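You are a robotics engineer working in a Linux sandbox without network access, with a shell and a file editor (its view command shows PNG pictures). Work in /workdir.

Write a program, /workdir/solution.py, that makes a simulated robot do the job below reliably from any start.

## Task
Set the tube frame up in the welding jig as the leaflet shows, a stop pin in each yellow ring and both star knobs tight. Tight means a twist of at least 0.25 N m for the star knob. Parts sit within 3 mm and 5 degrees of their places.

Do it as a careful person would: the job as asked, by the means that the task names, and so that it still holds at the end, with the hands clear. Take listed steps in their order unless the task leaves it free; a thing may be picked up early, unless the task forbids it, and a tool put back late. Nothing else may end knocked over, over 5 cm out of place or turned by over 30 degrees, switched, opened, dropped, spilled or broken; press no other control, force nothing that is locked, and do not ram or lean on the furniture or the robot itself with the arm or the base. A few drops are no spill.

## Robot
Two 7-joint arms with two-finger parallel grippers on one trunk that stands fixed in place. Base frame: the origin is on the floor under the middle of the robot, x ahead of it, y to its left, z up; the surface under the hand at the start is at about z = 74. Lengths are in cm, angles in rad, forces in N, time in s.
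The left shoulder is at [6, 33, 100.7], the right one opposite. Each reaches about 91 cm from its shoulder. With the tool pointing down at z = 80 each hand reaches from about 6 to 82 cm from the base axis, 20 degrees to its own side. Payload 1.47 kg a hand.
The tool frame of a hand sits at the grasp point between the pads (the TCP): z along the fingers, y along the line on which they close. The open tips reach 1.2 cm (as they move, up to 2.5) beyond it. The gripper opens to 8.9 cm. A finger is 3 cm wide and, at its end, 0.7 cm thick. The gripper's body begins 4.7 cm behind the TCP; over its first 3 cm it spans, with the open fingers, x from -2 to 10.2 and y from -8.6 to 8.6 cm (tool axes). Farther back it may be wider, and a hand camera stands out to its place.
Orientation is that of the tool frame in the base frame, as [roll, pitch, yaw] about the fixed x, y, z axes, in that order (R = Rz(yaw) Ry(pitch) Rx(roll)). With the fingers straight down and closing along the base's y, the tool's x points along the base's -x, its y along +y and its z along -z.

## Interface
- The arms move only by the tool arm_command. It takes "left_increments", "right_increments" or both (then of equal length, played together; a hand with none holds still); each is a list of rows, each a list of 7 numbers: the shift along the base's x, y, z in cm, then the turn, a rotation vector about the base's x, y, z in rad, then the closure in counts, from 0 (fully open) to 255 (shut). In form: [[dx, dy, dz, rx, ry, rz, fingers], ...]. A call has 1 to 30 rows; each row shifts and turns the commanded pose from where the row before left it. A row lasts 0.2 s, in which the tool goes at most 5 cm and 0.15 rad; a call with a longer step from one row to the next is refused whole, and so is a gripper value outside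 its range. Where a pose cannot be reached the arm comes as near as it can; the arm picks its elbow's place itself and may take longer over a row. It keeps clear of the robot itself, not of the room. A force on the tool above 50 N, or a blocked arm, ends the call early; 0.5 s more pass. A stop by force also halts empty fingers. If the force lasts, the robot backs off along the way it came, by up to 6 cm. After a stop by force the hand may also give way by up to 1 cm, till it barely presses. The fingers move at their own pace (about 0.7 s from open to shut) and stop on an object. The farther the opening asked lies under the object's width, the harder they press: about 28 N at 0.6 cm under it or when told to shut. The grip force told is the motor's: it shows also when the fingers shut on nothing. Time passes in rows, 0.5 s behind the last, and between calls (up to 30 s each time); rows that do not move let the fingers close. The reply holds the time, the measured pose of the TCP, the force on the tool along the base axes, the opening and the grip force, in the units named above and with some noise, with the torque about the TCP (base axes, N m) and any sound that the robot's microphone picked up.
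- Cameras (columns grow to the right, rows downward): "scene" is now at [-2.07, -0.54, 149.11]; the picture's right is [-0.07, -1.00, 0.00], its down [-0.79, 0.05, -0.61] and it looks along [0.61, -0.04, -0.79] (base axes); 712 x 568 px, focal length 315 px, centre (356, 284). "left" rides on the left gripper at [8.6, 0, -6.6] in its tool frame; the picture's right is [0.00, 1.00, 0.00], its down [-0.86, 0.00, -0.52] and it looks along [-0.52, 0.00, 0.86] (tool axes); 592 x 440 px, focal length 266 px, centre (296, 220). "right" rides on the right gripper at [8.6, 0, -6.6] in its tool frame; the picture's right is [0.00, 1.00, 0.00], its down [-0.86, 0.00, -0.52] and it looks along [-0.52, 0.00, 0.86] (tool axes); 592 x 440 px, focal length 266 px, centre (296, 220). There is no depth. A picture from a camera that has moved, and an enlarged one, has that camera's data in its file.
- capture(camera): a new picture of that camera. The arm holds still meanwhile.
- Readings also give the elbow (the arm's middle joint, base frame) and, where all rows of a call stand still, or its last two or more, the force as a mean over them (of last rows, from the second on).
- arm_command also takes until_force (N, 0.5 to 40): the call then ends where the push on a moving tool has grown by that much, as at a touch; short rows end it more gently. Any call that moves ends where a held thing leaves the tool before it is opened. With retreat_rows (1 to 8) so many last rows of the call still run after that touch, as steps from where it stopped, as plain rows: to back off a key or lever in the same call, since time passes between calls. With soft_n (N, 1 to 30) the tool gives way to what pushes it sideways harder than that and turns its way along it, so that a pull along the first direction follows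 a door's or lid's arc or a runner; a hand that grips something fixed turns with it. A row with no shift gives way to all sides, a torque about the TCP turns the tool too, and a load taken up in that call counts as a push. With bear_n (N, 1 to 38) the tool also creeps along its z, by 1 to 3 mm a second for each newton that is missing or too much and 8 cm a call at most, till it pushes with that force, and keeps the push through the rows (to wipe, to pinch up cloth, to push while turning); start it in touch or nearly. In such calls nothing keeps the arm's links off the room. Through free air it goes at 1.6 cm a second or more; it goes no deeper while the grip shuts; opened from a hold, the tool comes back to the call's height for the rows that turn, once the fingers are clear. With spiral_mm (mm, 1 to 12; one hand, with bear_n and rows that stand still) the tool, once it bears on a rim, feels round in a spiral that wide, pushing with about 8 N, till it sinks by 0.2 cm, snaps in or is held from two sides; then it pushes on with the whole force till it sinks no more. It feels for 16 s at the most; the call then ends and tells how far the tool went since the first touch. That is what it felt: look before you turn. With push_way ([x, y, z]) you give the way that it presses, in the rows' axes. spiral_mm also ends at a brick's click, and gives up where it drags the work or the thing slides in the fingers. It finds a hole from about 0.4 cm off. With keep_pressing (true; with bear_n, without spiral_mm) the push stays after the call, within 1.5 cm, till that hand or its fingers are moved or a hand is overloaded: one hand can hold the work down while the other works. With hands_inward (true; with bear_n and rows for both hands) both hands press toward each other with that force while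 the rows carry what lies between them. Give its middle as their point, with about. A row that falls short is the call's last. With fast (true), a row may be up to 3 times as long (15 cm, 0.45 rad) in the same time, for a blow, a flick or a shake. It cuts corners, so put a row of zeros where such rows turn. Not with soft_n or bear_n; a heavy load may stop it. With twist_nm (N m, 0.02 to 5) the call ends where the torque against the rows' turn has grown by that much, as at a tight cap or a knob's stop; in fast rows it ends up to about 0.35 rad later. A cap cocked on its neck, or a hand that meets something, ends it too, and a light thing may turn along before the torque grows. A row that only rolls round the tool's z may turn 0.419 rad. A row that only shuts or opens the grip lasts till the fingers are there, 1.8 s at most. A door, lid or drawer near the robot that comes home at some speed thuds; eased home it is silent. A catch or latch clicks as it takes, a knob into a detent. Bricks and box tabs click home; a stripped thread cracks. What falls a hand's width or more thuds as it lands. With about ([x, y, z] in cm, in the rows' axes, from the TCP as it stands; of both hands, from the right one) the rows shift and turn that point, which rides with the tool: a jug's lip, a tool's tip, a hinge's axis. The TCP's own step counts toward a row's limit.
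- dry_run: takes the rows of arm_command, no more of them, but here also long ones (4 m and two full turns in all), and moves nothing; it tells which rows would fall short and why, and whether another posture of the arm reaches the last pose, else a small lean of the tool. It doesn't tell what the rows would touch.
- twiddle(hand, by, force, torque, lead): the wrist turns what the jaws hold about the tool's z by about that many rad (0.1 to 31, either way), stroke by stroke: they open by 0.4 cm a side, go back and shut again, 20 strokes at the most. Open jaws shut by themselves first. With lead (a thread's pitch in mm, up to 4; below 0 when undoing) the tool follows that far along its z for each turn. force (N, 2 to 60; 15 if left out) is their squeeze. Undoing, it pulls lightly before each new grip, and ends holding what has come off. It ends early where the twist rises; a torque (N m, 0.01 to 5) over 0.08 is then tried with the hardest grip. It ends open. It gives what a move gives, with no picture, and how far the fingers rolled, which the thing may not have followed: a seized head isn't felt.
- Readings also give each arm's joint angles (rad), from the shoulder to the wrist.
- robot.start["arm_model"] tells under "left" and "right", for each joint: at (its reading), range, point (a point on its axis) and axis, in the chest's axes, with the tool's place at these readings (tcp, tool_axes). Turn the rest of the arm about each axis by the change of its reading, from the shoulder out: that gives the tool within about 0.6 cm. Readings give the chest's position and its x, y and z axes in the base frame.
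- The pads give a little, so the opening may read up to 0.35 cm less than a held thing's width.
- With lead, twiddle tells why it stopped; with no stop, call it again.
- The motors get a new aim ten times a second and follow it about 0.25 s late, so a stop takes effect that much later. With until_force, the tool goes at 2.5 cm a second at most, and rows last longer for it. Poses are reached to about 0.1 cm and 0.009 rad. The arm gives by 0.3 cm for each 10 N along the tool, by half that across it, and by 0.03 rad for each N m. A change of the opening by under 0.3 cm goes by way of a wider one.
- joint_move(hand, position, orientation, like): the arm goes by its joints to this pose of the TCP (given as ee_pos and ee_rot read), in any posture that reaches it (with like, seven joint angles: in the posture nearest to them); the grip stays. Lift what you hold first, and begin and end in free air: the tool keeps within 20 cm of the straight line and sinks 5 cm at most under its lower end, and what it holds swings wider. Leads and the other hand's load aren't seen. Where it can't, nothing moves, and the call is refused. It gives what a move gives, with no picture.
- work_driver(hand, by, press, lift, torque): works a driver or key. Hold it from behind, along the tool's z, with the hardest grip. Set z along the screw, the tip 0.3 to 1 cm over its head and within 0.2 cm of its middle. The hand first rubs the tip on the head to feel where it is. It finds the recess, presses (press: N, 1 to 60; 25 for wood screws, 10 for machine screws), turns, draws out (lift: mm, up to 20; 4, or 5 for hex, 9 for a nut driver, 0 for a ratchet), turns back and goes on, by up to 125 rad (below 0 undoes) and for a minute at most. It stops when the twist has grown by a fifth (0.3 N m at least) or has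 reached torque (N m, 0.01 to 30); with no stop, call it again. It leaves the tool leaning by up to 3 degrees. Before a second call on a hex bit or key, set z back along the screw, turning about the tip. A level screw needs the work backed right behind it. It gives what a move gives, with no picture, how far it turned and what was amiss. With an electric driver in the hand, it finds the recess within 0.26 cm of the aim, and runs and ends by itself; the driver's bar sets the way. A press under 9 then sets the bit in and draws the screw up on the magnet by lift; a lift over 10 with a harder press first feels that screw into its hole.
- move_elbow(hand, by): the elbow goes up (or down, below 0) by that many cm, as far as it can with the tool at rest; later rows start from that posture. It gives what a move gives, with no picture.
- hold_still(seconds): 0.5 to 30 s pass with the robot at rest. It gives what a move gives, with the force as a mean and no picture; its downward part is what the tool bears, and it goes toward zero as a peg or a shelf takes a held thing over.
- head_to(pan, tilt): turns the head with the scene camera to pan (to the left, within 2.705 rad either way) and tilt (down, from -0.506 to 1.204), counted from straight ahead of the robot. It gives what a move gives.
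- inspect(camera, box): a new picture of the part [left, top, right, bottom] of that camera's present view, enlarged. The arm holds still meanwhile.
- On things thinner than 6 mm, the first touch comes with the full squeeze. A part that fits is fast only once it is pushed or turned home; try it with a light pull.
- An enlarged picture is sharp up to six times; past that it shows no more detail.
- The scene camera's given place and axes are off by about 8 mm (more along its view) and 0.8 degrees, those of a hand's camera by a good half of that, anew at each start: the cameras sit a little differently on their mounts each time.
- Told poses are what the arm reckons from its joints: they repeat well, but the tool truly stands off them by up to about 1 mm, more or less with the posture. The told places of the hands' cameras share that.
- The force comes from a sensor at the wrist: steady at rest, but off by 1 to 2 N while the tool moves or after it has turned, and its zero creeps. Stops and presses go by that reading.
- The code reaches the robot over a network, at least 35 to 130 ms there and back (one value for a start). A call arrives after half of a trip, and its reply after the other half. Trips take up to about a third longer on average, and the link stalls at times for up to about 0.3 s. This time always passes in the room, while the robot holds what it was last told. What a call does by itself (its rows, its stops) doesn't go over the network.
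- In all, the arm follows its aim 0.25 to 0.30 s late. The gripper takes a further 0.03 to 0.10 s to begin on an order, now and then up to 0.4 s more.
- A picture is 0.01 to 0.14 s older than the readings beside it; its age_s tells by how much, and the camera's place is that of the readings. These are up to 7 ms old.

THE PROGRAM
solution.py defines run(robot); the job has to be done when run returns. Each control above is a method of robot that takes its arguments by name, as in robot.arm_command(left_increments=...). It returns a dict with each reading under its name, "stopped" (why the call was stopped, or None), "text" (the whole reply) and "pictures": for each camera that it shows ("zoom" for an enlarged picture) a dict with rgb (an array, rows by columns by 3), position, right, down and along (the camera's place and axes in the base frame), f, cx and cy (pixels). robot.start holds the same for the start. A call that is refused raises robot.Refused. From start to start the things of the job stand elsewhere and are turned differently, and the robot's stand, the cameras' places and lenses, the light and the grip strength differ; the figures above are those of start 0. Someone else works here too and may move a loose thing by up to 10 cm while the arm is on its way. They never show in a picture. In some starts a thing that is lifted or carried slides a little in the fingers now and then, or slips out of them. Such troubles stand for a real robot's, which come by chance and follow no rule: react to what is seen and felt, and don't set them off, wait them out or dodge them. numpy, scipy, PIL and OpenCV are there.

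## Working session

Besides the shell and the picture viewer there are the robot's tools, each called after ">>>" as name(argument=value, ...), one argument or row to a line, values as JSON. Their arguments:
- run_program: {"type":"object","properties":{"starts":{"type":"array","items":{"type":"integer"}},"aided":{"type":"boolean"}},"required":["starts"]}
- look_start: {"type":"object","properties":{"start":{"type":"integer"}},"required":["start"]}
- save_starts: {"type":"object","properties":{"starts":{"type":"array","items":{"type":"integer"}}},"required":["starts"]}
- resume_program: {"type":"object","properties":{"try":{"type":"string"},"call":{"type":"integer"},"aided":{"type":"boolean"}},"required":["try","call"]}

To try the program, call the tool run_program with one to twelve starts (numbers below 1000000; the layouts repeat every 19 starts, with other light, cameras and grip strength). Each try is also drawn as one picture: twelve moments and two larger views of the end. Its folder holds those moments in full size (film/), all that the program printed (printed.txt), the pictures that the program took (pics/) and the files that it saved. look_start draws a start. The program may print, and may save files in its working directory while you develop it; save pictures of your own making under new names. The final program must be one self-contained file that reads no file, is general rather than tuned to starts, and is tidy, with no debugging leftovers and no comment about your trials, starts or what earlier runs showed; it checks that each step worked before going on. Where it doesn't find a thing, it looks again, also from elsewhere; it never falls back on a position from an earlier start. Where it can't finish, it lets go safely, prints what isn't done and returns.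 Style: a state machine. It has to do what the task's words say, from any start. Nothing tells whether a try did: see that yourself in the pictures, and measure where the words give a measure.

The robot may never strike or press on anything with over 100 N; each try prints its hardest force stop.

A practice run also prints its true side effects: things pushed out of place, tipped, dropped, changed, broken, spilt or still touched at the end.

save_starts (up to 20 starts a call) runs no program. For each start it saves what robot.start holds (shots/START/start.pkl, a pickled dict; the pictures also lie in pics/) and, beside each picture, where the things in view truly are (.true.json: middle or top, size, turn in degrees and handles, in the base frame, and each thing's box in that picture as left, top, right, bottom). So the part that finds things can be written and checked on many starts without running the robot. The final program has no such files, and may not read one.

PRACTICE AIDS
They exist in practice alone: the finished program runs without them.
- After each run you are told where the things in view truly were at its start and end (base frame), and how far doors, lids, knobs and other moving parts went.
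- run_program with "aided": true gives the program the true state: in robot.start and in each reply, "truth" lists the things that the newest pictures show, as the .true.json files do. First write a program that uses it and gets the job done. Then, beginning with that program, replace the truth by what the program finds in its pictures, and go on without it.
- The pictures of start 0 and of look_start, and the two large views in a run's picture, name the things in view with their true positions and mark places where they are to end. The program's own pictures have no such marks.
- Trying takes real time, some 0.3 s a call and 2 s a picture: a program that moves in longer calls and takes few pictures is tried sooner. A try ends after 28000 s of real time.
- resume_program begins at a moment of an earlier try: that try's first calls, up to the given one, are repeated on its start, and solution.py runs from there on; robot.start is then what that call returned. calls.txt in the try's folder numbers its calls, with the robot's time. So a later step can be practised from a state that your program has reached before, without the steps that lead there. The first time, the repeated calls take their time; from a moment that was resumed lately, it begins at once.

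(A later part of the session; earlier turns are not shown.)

>>> run_program(
  starts=[38,39,40,41,42,43,44,45,46,47],
)

```text
start 38: the program ran to its end; ended at 2843 s after 1190 calls; force stops 0; side effects: none; picture: runs/022_start38/film.png
truly, at the start (base frame, cm): stop pin middle [42.5, 5.5, 76.0], turned 10.0 degrees; stop pin middle [37.1, 14.6, 76.0], turned -99.0 degrees; stop pin middle [70.5, 38.0, 76.0], turned -51.0 degrees; stop pin middle [37.8, 24.3, 76.0], turned -113.0 degrees; stop pin middle [59.5, 17.4, 76.0], turned 120.0 degrees; stop pin middle [88.6, 20.1, 76.0], turned 47.0 degrees; stop pin middle [36.9, 1.4, 76.0], turned -2.0 degrees; stop pin middle [51.4, 16.6, 75.2], turned -180.0 degrees; stop pin middle [81.4, 25.4, 76.0], turned -40.0 degrees; stop pin middle [76.1, 2.1, 76.0], turned 140.0 degrees; long mitred tube middle [54.8, -30.9, 75.2], turned 4.0 degrees; short mitred tube middle [56.9, -43.5, 75.2], turned 16.0 degrees; clamp bar middle [57.5, 32.5, 74.6], turned -90.0 degrees; long mitred tube middle [64.6, -36.4, 75.2], turned 0.0 degrees; short mitred tube middle [51.6, -56.7, 75.2], turned -130.0 degrees; clamp bar middle [44.7, 44.3, 74.6], turned -157.0 degrees
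truly, at the end (base frame, cm): stop pin middle [51.5, -18.0, 77.0], turned -19.0 degrees; stop pin middle [66.5, -23.0, 77.0], turned -154.0 degrees; stop pin middle [66.5, 12.1, 77.0], turned -48.0 degrees; stop pin middle [51.5, 7.0, 77.0], turned -122.0 degrees; stop pin middle [61.5, -3.0, 77.0], turned 154.0 degrees; stop pin middle [56.5, 12.1, 77.0], turned -11.0 degrees; stop pin middle [61.5, -8.0, 77.0], turned 2.0 degrees; stop pin middle [56.5, -23.0, 77.0], turned 100.0 degrees; long mitred tube middle [54.0, -5.5, 78.4], turned -90.0 degrees; short mitred tube middle [61.6, -20.4, 78.4], turned 0.0 degrees; clamp bar middle [61.5, 2.0, 80.3], turned -90.0 degrees; long mitred tube middle [69.0, -5.4, 78.4], turned 90.0 degrees; short mitred tube middle [61.6, 9.5, 78.4], turned 180.0 degrees; clamp bar middle [61.5, -13.0, 80.3], turned -90.0 degrees; square-cut tube middle [61.4, -5.4, 78.4], turned -180.0 degrees; star knob middle [61.5, 2.0, 82.9], turned 0.0 degrees
grip: the stop pin is no longer in the fingers
grip: the right arm was stopped: stopped in row 8 (right hand): the held thing left the tool; the commanded pose is now the measured one
grip: the left arm was stopped: stopped in row 7 (left hand): the held thing left the tool; the commanded pose is now the measured one
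approach: the star knob is not where it was seen
DEV LIMIT
Not done: 1 x star knob not in place
Not done: star knob not tight
real 5357 clock 2842.8 moves 50

start 39: the program ran to its end; ended at 1425 s after 574 calls; force stops 0; side effects: none; picture: runs/022_start39/film.png
truly, at the start (base frame, cm): stop pin middle [66.5, 46.6, 76.0], turned 142.0 degrees; stop pin middle [65.1, 38.3, 76.0], turned 105.0 degrees; stop pin middle [72.5, 16.0, 76.0], turned -72.0 degrees; stop pin middle [41.7, 9.4, 76.1], turned -139.0 degrees; stop pin middle [35.7, 3.4, 76.0], turned 12.0 degrees; stop pin middle [47.1, 3.3, 76.0], turned -41.0 degrees; stop pin middle [88.8, 24.3, 76.0], turned 35.0 degrees; stop pin middle [77.4, 15.6, 76.0], turned -120.0 degrees; stop pin middle [72.2, 36.2, 76.0], turned -81.0 degrees; stop pin middle [42.7, 18.0, 76.0], turned 134.0 degrees; long mitred tube middle [66.1, -30.2, 75.2], turned 0.0 degrees; short mitred tube middle [64.5, -42.9, 75.2], turned 171.0 degrees; clamp bar middle [56.1, 32.3, 74.6], turned -95.0 degrees; long mitred tube middle [63.0, -36.8, 75.2], turned -1.0 degrees; short mitred tube middle [47.4, -52.5, 75.2], turned 74.0 degrees; clamp bar middle [49.4, 44.4, 74.6], turned -101.0 degrees
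truly, at the end (base frame, cm): stop pin middle [56.5, 12.0, 77.0], turned 92.0 degrees; stop pin middle [66.5, 12.0, 77.0], turned 84.0 degrees; stop pin middle [61.5, -8.0, 77.0], turned -77.0 degrees; stop pin middle [66.5, -23.0, 77.0], turned 113.0 degrees; stop pin middle [51.5, 7.0, 77.0], turned 26.0 degrees; stop pin middle [51.5, -18.0, 77.0], turned -83.0 degrees; stop pin middle [56.5, -23.0, 77.0], turned -35.0 degrees; stop pin middle [71.5, 7.0, 77.0], turned -143.0 degrees; stop pin middle [61.5, -3.0, 77.0], turned -153.0 degrees; stop pin middle [71.5, -18.0, 77.0], turned -156.0 degrees; long mitred tube middle [69.1, -5.5, 78.4], turned 90.0 degrees; short mitred tube middle [61.4, 9.6, 78.4], turned 180.0 degrees; clamp bar middle [61.5, -12.9, 80.3], turned -90.0 degrees; long mitred tube middle [54.0, -5.5, 78.4], turned -90.0 degrees; short mitred tube middle [61.5, -20.4, 78.4], turned 0.0 degrees; clamp bar middle [61.5, 2.0, 80.3], turned -90.0 degrees
approach: the stop pin is not where it was seen
real 2118 clock 1424.7 moves 26

start 40: the program ran to its end; ended at 1334 s after 530 calls; force stops 0; side effects: none; picture: runs/022_start40/film.png
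truly, at the start (base frame, cm): stop pin middle [40.6, 0.5, 76.0], turned 24.0 degrees; stop pin middle [36.7, 21.3, 76.0], turned -64.0 degrees; stop pin middle [44.3, 30.4, 76.0], turned -41.0 degrees; stop pin middle [67.5, 11.9, 76.0], turned 93.0 degrees; stop pin middle [43.7, -23.4, 76.0], turned -60.0 degrees; stop pin middle [75.4, 35.3, 76.0], turned -105.0 degrees; stop pin middle [75.4, -1.8, 76.0], turned -152.0 degrees; stop pin middle [29.3, 9.6, 76.0], turned -161.0 degrees; stop pin middle [76.3, 12.0, 76.0], turned -143.0 degrees; long mitred tube middle [62.2, -35.7, 75.2], turned -3.0 degrees; short mitred tube middle [60.5, -48.3, 75.2], turned -3.0 degrees; clamp bar middle [58.5, 27.2, 74.6], turned -88.0 degrees; long mitred tube middle [61.0, -42.0, 75.2], turned 2.0 degrees; short mitred tube middle [48.4, -59.2, 75.2], turned 137.0 degrees; clamp bar middle [57.5, 33.3, 74.6], turned -90.0 degrees; square-cut tube middle [71.5, -59.3, 75.2], turned 143.0 degrees
truly, at the end (base frame, cm): stop pin middle [56.5, -28.0, 77.0], turned -17.0 degrees; stop pin middle [51.5, 2.0, 77.0], turned -73.0 degrees; stop pin middle [66.5, 7.0, 77.0], turned 161.0 degrees; stop pin middle [56.5, 7.0, 77.0], turned -130.0 degrees; stop pin middle [51.5, -23.0, 77.0], turned -64.0 degrees; stop pin middle [61.5, -8.0, 77.0], turned -90.0 degrees; stop pin middle [66.5, -28.0, 77.0], turned 142.0 degrees; stop pin middle [61.5, -13.0, 77.0], turned 157.0 degrees; long mitred tube middle [54.0, -10.5, 78.4], turned -90.0 degrees; short mitred tube middle [61.5, -25.4, 78.4], turned 0.0 degrees; clamp bar middle [61.6, -18.0, 80.3], turned 90.0 degrees; long mitred tube middle [69.1, -10.5, 78.4], turned 90.0 degrees; short mitred tube middle [61.5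, 4.6, 78.4], turned 180.0 degrees; clamp bar middle [61.5, -3.1, 80.3], turned -90.0 degrees; square-cut tube middle [61.4, -10.5, 78.4], turned -180.0 degrees; star knob middle [61.5, -18.0, 82.1], turned -107.0 degrees
grip: the fingers shut to 0.0 cm, which is not the stop pin
grip: the right arm was stopped: stopped in row 8 (right hand): the held thing left the tool; the commanded pose is now the measured one
real 2030 clock 1333.3 moves 24

start 41: the program ran to its end; ended at 1494 s after 580 calls; force stops 0; side effects: none; picture: runs/022_start41/film.png
truly, at the start (base frame, cm): stop pin middle [51.1, 10.9, 76.0], turned 93.0 degrees; stop pin middle [36.1, -11.1, 76.0], turned 105.0 degrees; stop pin middle [62.9, 11.4, 76.0], turned -119.0 degrees; stop pin middle [74.7, 22.3, 75.1], turned 90.0 degrees; stop pin middle [80.3, 12.4, 76.0], turned -110.0 degrees; stop pin middle [44.2, 15.8, 76.0], turned 67.0 degrees; stop pin middle [34.8, -2.0, 76.0], turned -145.0 degrees; stop pin middle [75.8, -9.4, 76.0], turned -22.0 degrees; stop pin middle [39.4, 34.5, 76.0], turned -157.0 degrees; stop pin middle [39.7, 0.4, 76.0], turned -12.0 degrees; long mitred tube middle [62.7, -34.4, 75.2], turned -3.0 degrees; short mitred tube middle [47.6, -58.9, 75.2], turned 24.0 degrees; clamp bar middle [59.3, 29.2, 74.6], turned -84.0 degrees; long mitred tube middle [63.2, -40.6, 75.2], turned -2.0 degrees; short mitred tube middle [71.5, -59.8, 75.2], turned 135.0 degrees; clamp bar middle [60.6, 41.2, 74.6], turned 135.0 degrees
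truly, at the end (base frame, cm): stop pin middle [61.5, -8.0, 77.0], turned 66.0 degrees; stop pin middle [66.5, -28.0, 77.0], turned 79.0 degrees; stop pin middle [71.5, 2.0, 77.0], turned 177.0 degrees; stop pin middle [56.5, 7.1, 77.0], turned 155.0 degrees; stop pin middle [61.5, -13.0, 77.0], turned -144.0 degrees; stop pin middle [71.5, -23.0, 77.0], turned 50.0 degrees; stop pin middle [56.5, -28.0, 77.0], turned 169.0 degrees; stop pin middle [66.5, 7.0, 77.0], turned 56.0 degrees; stop pin middle [51.5, 2.0, 77.0], turned 170.0 degrees; stop pin middle [51.5, -23.0, 77.0], turned -41.0 degrees; long mitred tube middle [69.0, -10.5, 78.4], turned 90.0 degrees; short mitred tube middle [61.5, -25.5, 78.4], turned 0.0 degrees; clamp bar middle [61.6, -3.0, 80.3], turned -90.0 degrees; long mitred tube middle [54.0, -10.5, 78.4], turned -90.0 degrees; short mitred tube middle [61.5, 4.5, 78.4], turned 180.0 degrees; clamp bar middle [61.5, -18.0, 80.3], turned 90.0 degrees
carry: the right arm was stopped: stopped in row 9 (right hand): the held thing left the tool; the commanded pose is now the measured one
grip: the right arm was stopped: stopped in row 8 (right hand): the held thing left the tool; the commanded pose is now the measured one
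real 2066 clock 1493.1 moves 27

start 42: the program ran to its end; ended at 1394 s after 553 calls; force stops 0; side effects: none; picture: runs/022_start42/film.png
truly, at the start (base frame, cm): stop pin middle [73.7, 17.7, 75.2], turned -8.0 degrees; stop pin middle [43.9, 25.4, 76.0], turned 172.0 degrees; stop pin middle [50.1, 48.6, 76.0], turned 66.0 degrees; stop pin middle [48.6, 39.1, 76.0], turned 108.0 degrees; stop pin middle [57.3, 16.8, 75.2], turned 0.0 degrees; stop pin middle [77.8, 25.1, 76.0], turned 153.0 degrees; stop pin middle [69.3, 35.7, 76.0], turned 144.0 degrees; stop pin middle [34.0, 9.6, 76.0], turned -176.0 degrees; stop pin middle [62.6, 15.9, 76.0], turned -28.0 degrees; stop pin middle [77.8, 15.1, 76.0], turned -142.0 degrees; long mitred tube middle [59.2, -29.0, 75.2], turned -7.0 degrees; short mitred tube middle [43.0, -2.5, 75.2], turned -104.0 degrees; clamp bar middle [42.6, 32.9, 74.6], turned -85.0 degrees; long mitred tube middle [58.6, -35.8, 75.2], turned 1.0 degrees; short mitred tube middle [60.7, -51.5, 75.2], turned 109.0 degrees; clamp bar middle [69.3, 40.6, 74.6], turned 87.0 degrees
truly, at the end (base frame, cm): stop pin middle [66.5, -23.0, 77.0], turned -80.0 degrees; stop pin middle [66.5, 12.1, 77.0], turned 178.0 degrees; stop pin middle [51.5, 7.0, 77.0], turned 28.0 degrees; stop pin middle [61.5, -3.0, 77.0], turned 20.0 degrees; stop pin middle [56.5, -23.0, 77.0], turned -158.0 degrees; stop pin middle [56.5, 12.1, 77.0], turned 118.0 degrees; stop pin middle [71.5, -18.0, 77.0], turned 139.0 degrees; stop pin middle [51.5, -18.0, 77.0], turned 12.0 degrees; stop pin middle [61.5, -8.0, 77.0], turned 176.0 degrees; long mitred tube middle [54.0, -5.5, 78.4], turned -90.0 degrees; short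 mitred tube middle [61.3, 9.5, 78.4], turned -180.0 degrees; clamp bar middle [61.5, 2.0, 80.3], turned -90.0 degrees; long mitred tube middle [69.0, -5.4, 78.4], turned 90.0 degrees; short mitred tube middle [61.5, -20.4, 78.4], turned 0.0 degrees; clamp bar middle [61.5, -13.0, 80.3], turned 90.0 degrees; square-cut tube middle [61.4, -5.5, 78.4], turned 180.0 degrees
real 2070 clock 1393.3 moves 25

start 43: the program ran to its end; ended at 1303 s after 508 calls; force stops 0; side effects: none; picture: runs/022_start43/film.png
truly, at the start (base frame, cm): stop pin middle [80.7, 20.9, 76.0], turned -99.0 degrees; stop pin middle [54.4, 16.8, 75.2], turned 0.0 degrees; stop pin middle [69.0, 41.8, 76.0], turned 159.0 degrees; stop pin middle [40.4, 22.9, 76.0], turned -48.0 degrees; stop pin middle [89.1, 21.4, 76.0], turned -136.0 degrees; stop pin middle [50.8, 45.1, 76.0], turned -19.0 degrees; stop pin middle [41.4, 9.2, 76.0], turned 45.0 degrees; stop pin middle [45.2, 31.5, 76.0], turned 156.0 degrees; stop pin middle [38.0, 1.5, 76.0], turned 15.0 degrees; stop pin middle [68.9, 16.3, 76.0], turned 160.0 degrees; long mitred tube middle [61.2, -29.1, 75.2], turned -3.0 degrees; short mitred tube middle [36.6, -44.9, 75.2], turned 152.0 degrees; clamp bar middle [59.1, 31.8, 74.6], turned -87.0 degrees; long mitred tube middle [65.5, -36.5, 75.2], turned 0.0 degrees; short mitred tube middle [54.2, -52.2, 75.2], turned 39.0 degrees; clamp bar middle [40.3, 44.6, 74.6], turned -15.0 degrees
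truly, at the end (base frame, cm): stop pin middle [56.5, -23.0, 77.0], turned -112.0 degrees; stop pin middle [66.5, -23.0, 77.0], turned 145.0 degrees; stop pin middle [56.5, 12.0, 77.0], turned 121.0 degrees; stop pin middle [71.5, 7.0, 77.0], turned -160.0 degrees; stop pin middle [51.5, 7.0, 77.0], turned -64.0 degrees; stop pin middle [51.5, -18.0, 77.0], turned 34.0 degrees; stop pin middle [61.5, -3.0, 77.0], turned 79.0 degrees; stop pin middle [66.5, 12.1, 77.0], turned 26.0 degrees; stop pin middle [61.5, -8.0, 77.0], turned 163.0 degrees; long mitred tube middle [69.1, -5.4, 78.4], turned 90.0 degrees; short mitred tube middle [61.5, 9.5, 78.4], turned -180.0 degrees; clamp bar middle [61.5, -13.0, 80.3], turned 90.0 degrees; long mitred tube middle [54.0, -5.5, 78.4], turned -90.0 degrees; short mitred tube middle [61.4, -20.4, 78.4], turned 0.0 degrees; clamp bar middle [61.5, 2.0, 80.3], turned -90.0 degrees; square-cut tube middle [61.5, -5.5, 78.4], turned 0.0 degrees
real 1822 clock 1302.4 moves 23

start 44: the program ran to its end; ended at 1164 s after 468 calls; force stops 0; side effects: none; picture: runs/022_start44/film.png
truly, at the start (base frame, cm): stop pin middle [39.5, 16.4, 76.0], turned 30.0 degrees; stop pin middle [45.0, -1.9, 76.0], turned -98.0 degrees; stop pin middle [39.0, 10.1, 76.0], turned -22.0 degrees; stop pin middle [43.5, 5.8, 76.0], turned 15.0 degrees; stop pin middle [37.8, 27.4, 76.0], turned 177.0 degrees; stop pin middle [75.7, -5.6, 76.0], turned -135.0 degrees; stop pin middle [89.5, 26.9, 76.0], turned -65.0 degrees; stop pin middle [43.3, 25.2, 76.0], turned -127.0 degrees; stop pin middle [73.3, 37.2, 76.0], turned 60.0 degrees; stop pin middle [78.1, 20.9, 76.0], turned -90.0 degrees; long mitred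 tube middle [70.9, -30.4, 75.2], turned 179.0 degrees; short mitred tube middle [57.0, -42.1, 75.2], turned 0.0 degrees; clamp bar middle [61.3, 31.9, 74.6], turned -86.0 degrees; long mitred tube middle [59.9, -37.3, 75.2], turned 0.0 degrees; short mitred tube middle [50.8, -48.2, 75.2], turned -9.0 degrees; clamp bar middle [58.8, 46.0, 74.6], turned 92.0 degrees
truly, at the end (base frame, cm): stop pin middle [56.5, -23.0, 77.0], turned -19.0 degrees; stop pin middle [51.5, -18.0, 77.0], turned -108.0 degrees; stop pin middle [71.5, -18.0, 77.0], turned -107.0 degrees; stop pin middle [66.5, -23.0, 77.0], turned -11.0 degrees; stop pin middle [51.5, 7.0, 77.0], turned -146.0 degrees; stop pin middle [61.5, -3.0, 77.0], turned -85.0 degrees; stop pin middle [66.5, 12.0, 77.0], turned -127.0 degrees; stop pin middle [56.5, 12.0, 77.0], turned 50.0 degrees; stop pin middle [61.5, -8.0, 77.0], turned -124.0 degrees; long mitred tube middle [53.9, -5.5, 78.4], turned -90.0 degrees; short mitred tube middle [61.5, 9.5, 78.4], turned 180.0 degrees; clamp bar middle [61.5, 2.0, 80.3], turned -90.0 degrees; long mitred tube middle [69.0, -5.5, 78.4], turned 90.0 degrees; short mitred tube middle [61.5, -20.6, 78.4], turned 0.0 degrees; clamp bar middle [61.5, -12.9, 80.3], turned 90.0 degrees; square-cut tube middle [61.3, -5.5, 78.4], turned -179.0 degrees
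real 1642 clock 1162.9 moves 21

start 45: the program ran to its end; ended at 1240 s after 492 calls; force stops 0; side effects: none; picture: runs/022_start45/film.png
truly, at the start (base frame, cm): stop pin middle [73.6, 36.8, 76.0], turned -92.0 degrees; stop pin middle [40.2, 5.3, 76.0], turned -74.0 degrees; stop pin middle [40.7, 19.3, 76.0], turned -165.0 degrees; stop pin middle [40.3, 0.9, 76.0], turned 100.0 degrees; stop pin middle [46.9, 9.6, 76.0], turned 65.0 degrees; stop pin middle [46.1, 19.6, 76.0], turned 171.0 degrees; stop pin middle [46.5, 3.9, 76.0], turned 31.0 degrees; stop pin middle [75.6, 8.6, 76.0], turned 160.0 degrees; stop pin middle [81.8, 29.0, 76.0], turned -29.0 degrees; stop pin middle [66.5, 12.0, 77.0], turned -55.0 degrees; long mitred tube middle [49.0, -22.8, 75.2], turned -5.0 degrees; short mitred tube middle [51.1, -36.3, 75.2], turned 6.0 degrees; clamp bar middle [58.4, 36.6, 74.6], turned -92.0 degrees; long mitred tube middle [56.1, -30.4, 75.2], turned -1.0 degrees; short mitred tube middle [56.6, -43.8, 75.2], turned 2.0 degrees; clamp bar middle [52.6, 43.3, 74.6], turned -92.0 degrees
truly, at the end (base frame, cm): stop pin middle [61.5, 2.0, 77.0], turned -177.0 degrees; stop pin middle [51.5, 12.0, 77.0], turned -44.0 degrees; stop pin middle [66.5, -18.0, 77.0], turned 150.0 degrees; stop pin middle [56.5, -18.0, 77.0], turned 40.0 degrees; stop pin middle [71.5, -13.0, 77.0], turned 78.0 degrees; stop pin middle [51.5, -13.0, 77.0], turned 146.0 degrees; stop pin middle [61.5, -3.0, 77.0], turned 110.0 degrees; stop pin middle [56.5, 17.0, 77.0], turned 146.0 degrees; stop pin middle [66.5, 17.0, 77.0], turned -70.0 degrees; long mitred tube middle [54.0, -0.6, 78.4], turned -90.0 degrees; short mitred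 tube middle [61.5, 14.5, 78.4], turned 180.0 degrees; clamp bar middle [61.5, -8.0, 80.3], turned -90.0 degrees; long mitred tube middle [69.0, -0.5, 78.4], turned 90.0 degrees; short mitred tube middle [61.4, -15.6, 78.4], turned 0.0 degrees; clamp bar middle [61.5, 7.0, 80.3], turned -90.0 degrees; square-cut tube middle [61.6, -0.5, 78.4], turned 180.0 degrees
real 1722 clock 1239.2 moves 22

start 46: the program ran to its end; ended at 1652 s after 646 calls; force stops 0; side effects: none; picture: runs/022_start46/film.png
truly, at the start (base frame, cm): stop pin middle [43.2, 15.3, 75.2], turned -103.0 degrees; stop pin middle [74.6, 10.1, 76.0], turned -165.0 degrees; stop pin middle [60.4, 38.2, 76.0], turned -127.0 degrees; stop pin middle [49.9, 7.3, 75.2], turned 180.0 degrees; stop pin middle [31.9, 4.9, 76.0], turned 69.0 degrees; stop pin middle [48.3, 36.5, 76.0], turned 95.0 degrees; stop pin middle [63.3, 16.5, 76.8], turned -90.0 degrees; stop pin middle [69.8, 6.7, 75.2], turned -2.0 degrees; stop pin middle [87.5, 10.1, 76.0], turned -93.0 degrees; stop pin middle [69.4, 26.3, 76.0], turned 133.0 degrees; long mitred tube middle [47.7, -39.2, 75.2], turned 0.0 degrees; short mitred tube middle [56.1, -52.9, 75.2], turned 1.0 degrees; clamp bar middle [48.2, 22.6, 74.6], turned -86.0 degrees; long mitred tube middle [73.0, -46.0, 75.2], turned -8.0 degrees; short mitred tube middle [48.4, -65.2, 75.2], turned 94.0 degrees; clamp bar middle [55.5, 27.9, 74.6], turned -88.0 degrees
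truly, at the end (base frame, cm): stop pin middle [71.5, -28.0, 77.0], turned -30.0 degrees; stop pin middle [61.5, -13.0, 77.0], turned 149.0 degrees; stop pin middle [66.5, 2.0, 77.0], turned -154.0 degrees; stop pin middle [56.5, -33.0, 77.0], turned 11.0 degrees; stop pin middle [66.5, -33.0, 77.0], turned 11.0 degrees; stop pin middle [56.5, 2.0, 77.0], turned 69.0 degrees; stop pin middle [51.5, -3.0, 77.0], turned -122.0 degrees; stop pin middle [61.5, -18.0, 77.0], turned -80.0 degrees; stop pin middle [51.5, -28.0, 77.0], turned -147.0 degrees; long mitred tube middle [68.9, -15.5, 78.4], turned 90.0 degrees; short mitred tube middle [61.5, -30.5, 78.4], turned 0.0 degrees; clamp bar middle [61.5, -23.0, 80.3], turned -90.0 degrees; long mitred tube middle [54.0, -15.5, 78.4], turned -90.0 degrees; short mitred tube middle [61.5, -0.5, 78.4], turned 180.0 degrees; clamp bar middle [61.5, -8.0, 80.3], turned -90.0 degrees; square-cut tube middle [61.4, -15.5, 78.4], turned 180.0 degrees
grip: the left arm was stopped: stopped in row 8 (left hand): the held thing left the tool; the commanded pose is now the measured one
carry: the right arm was stopped: stopped in row 22 (right hand): the held thing left the tool; the commanded pose is now the measured one
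grip: the left arm was stopped: stopped in row 8 (left hand): the held thing left the tool; the commanded pose is now the measured one
real 2327 clock 1651.2 moves 30

start 47: the program ran to its end; ended at 1484 s after 590 calls; force stops 0; side effects: none; picture: runs/022_start47/film.png
truly, at the start (base frame, cm): stop pin middle [64.3, 55.8, 76.0], turned -110.0 degrees; stop pin middle [76.0, 29.6, 76.0], turned -84.0 degrees; stop pin middle [87.3, 28.6, 76.0], turned 147.0 degrees; stop pin middle [39.2, -2.5, 76.0], turned 89.0 degrees; stop pin middle [52.0, 21.1, 76.0], turned -158.0 degrees; stop pin middle [92.8, 31.7, 76.0], turned -139.0 degrees; stop pin middle [71.6, 21.4, 76.0], turned -32.0 degrees; stop pin middle [48.7, 51.6, 76.0], turned 119.0 degrees; stop pin middle [40.0, 26.6, 76.0], turned -103.0 degrees; stop pin middle [81.5, 29.6, 76.0], turned 152.0 degrees; long mitred tube middle [64.5, -25.5, 75.2], turned 0.0 degrees; short mitred tube middle [65.8, -21.8, 75.2], turned 0.0 degrees; clamp bar middle [55.6, 39.8, 74.6], turned -80.0 degrees; long mitred tube middle [67.5, -35.6, 75.2], turned -4.0 degrees; short mitred tube middle [62.0, -41.6, 75.2], turned 6.0 degrees; clamp bar middle [30.7, 11.6, 74.6], turned -30.0 degrees
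truly, at the end (base frame, cm): stop pin middle [61.5, 2.0, 77.0], turned 160.0 degrees; stop pin middle [56.5, 17.0, 77.0], turned -146.0 degrees; stop pin middle [51.5, 12.0, 77.0], turned 87.0 degrees; stop pin middle [66.5, 17.0, 77.0], turned -83.0 degrees; stop pin middle [66.5, -18.0, 77.0], turned -124.0 degrees; stop pin middle [51.5, -13.0, 77.0], turned 45.0 degrees; stop pin middle [56.5, -18.0, 77.0], turned -154.0 degrees; stop pin middle [61.5, -3.0, 77.0], turned 86.0 degrees; long mitred tube middle [54.0, -0.5, 78.4], turned -90.0 degrees; short mitred tube middle [61.5, 14.6, 78.4], turned -180.0 degrees; clamp bar middle [61.5, 7.0, 80.3], turned -90.0 degrees; long mitred tube middle [69.0, -0.5, 78.4], turned 90.0 degrees; short mitred tube middle [61.6, -15.4, 78.4], turned 0.0 degrees; clamp bar middle [61.5, -8.0, 80.3], turned -90.0 degrees; square-cut tube middle [61.4, -0.5, 78.4], turned 0.0 degrees; star knob middle [61.5, 7.0, 82.1], turned -115.0 degrees
grip: the fingers shut to 0.0 cm, which is not the stop pin
real 2031 clock 1483.0 moves 27
```

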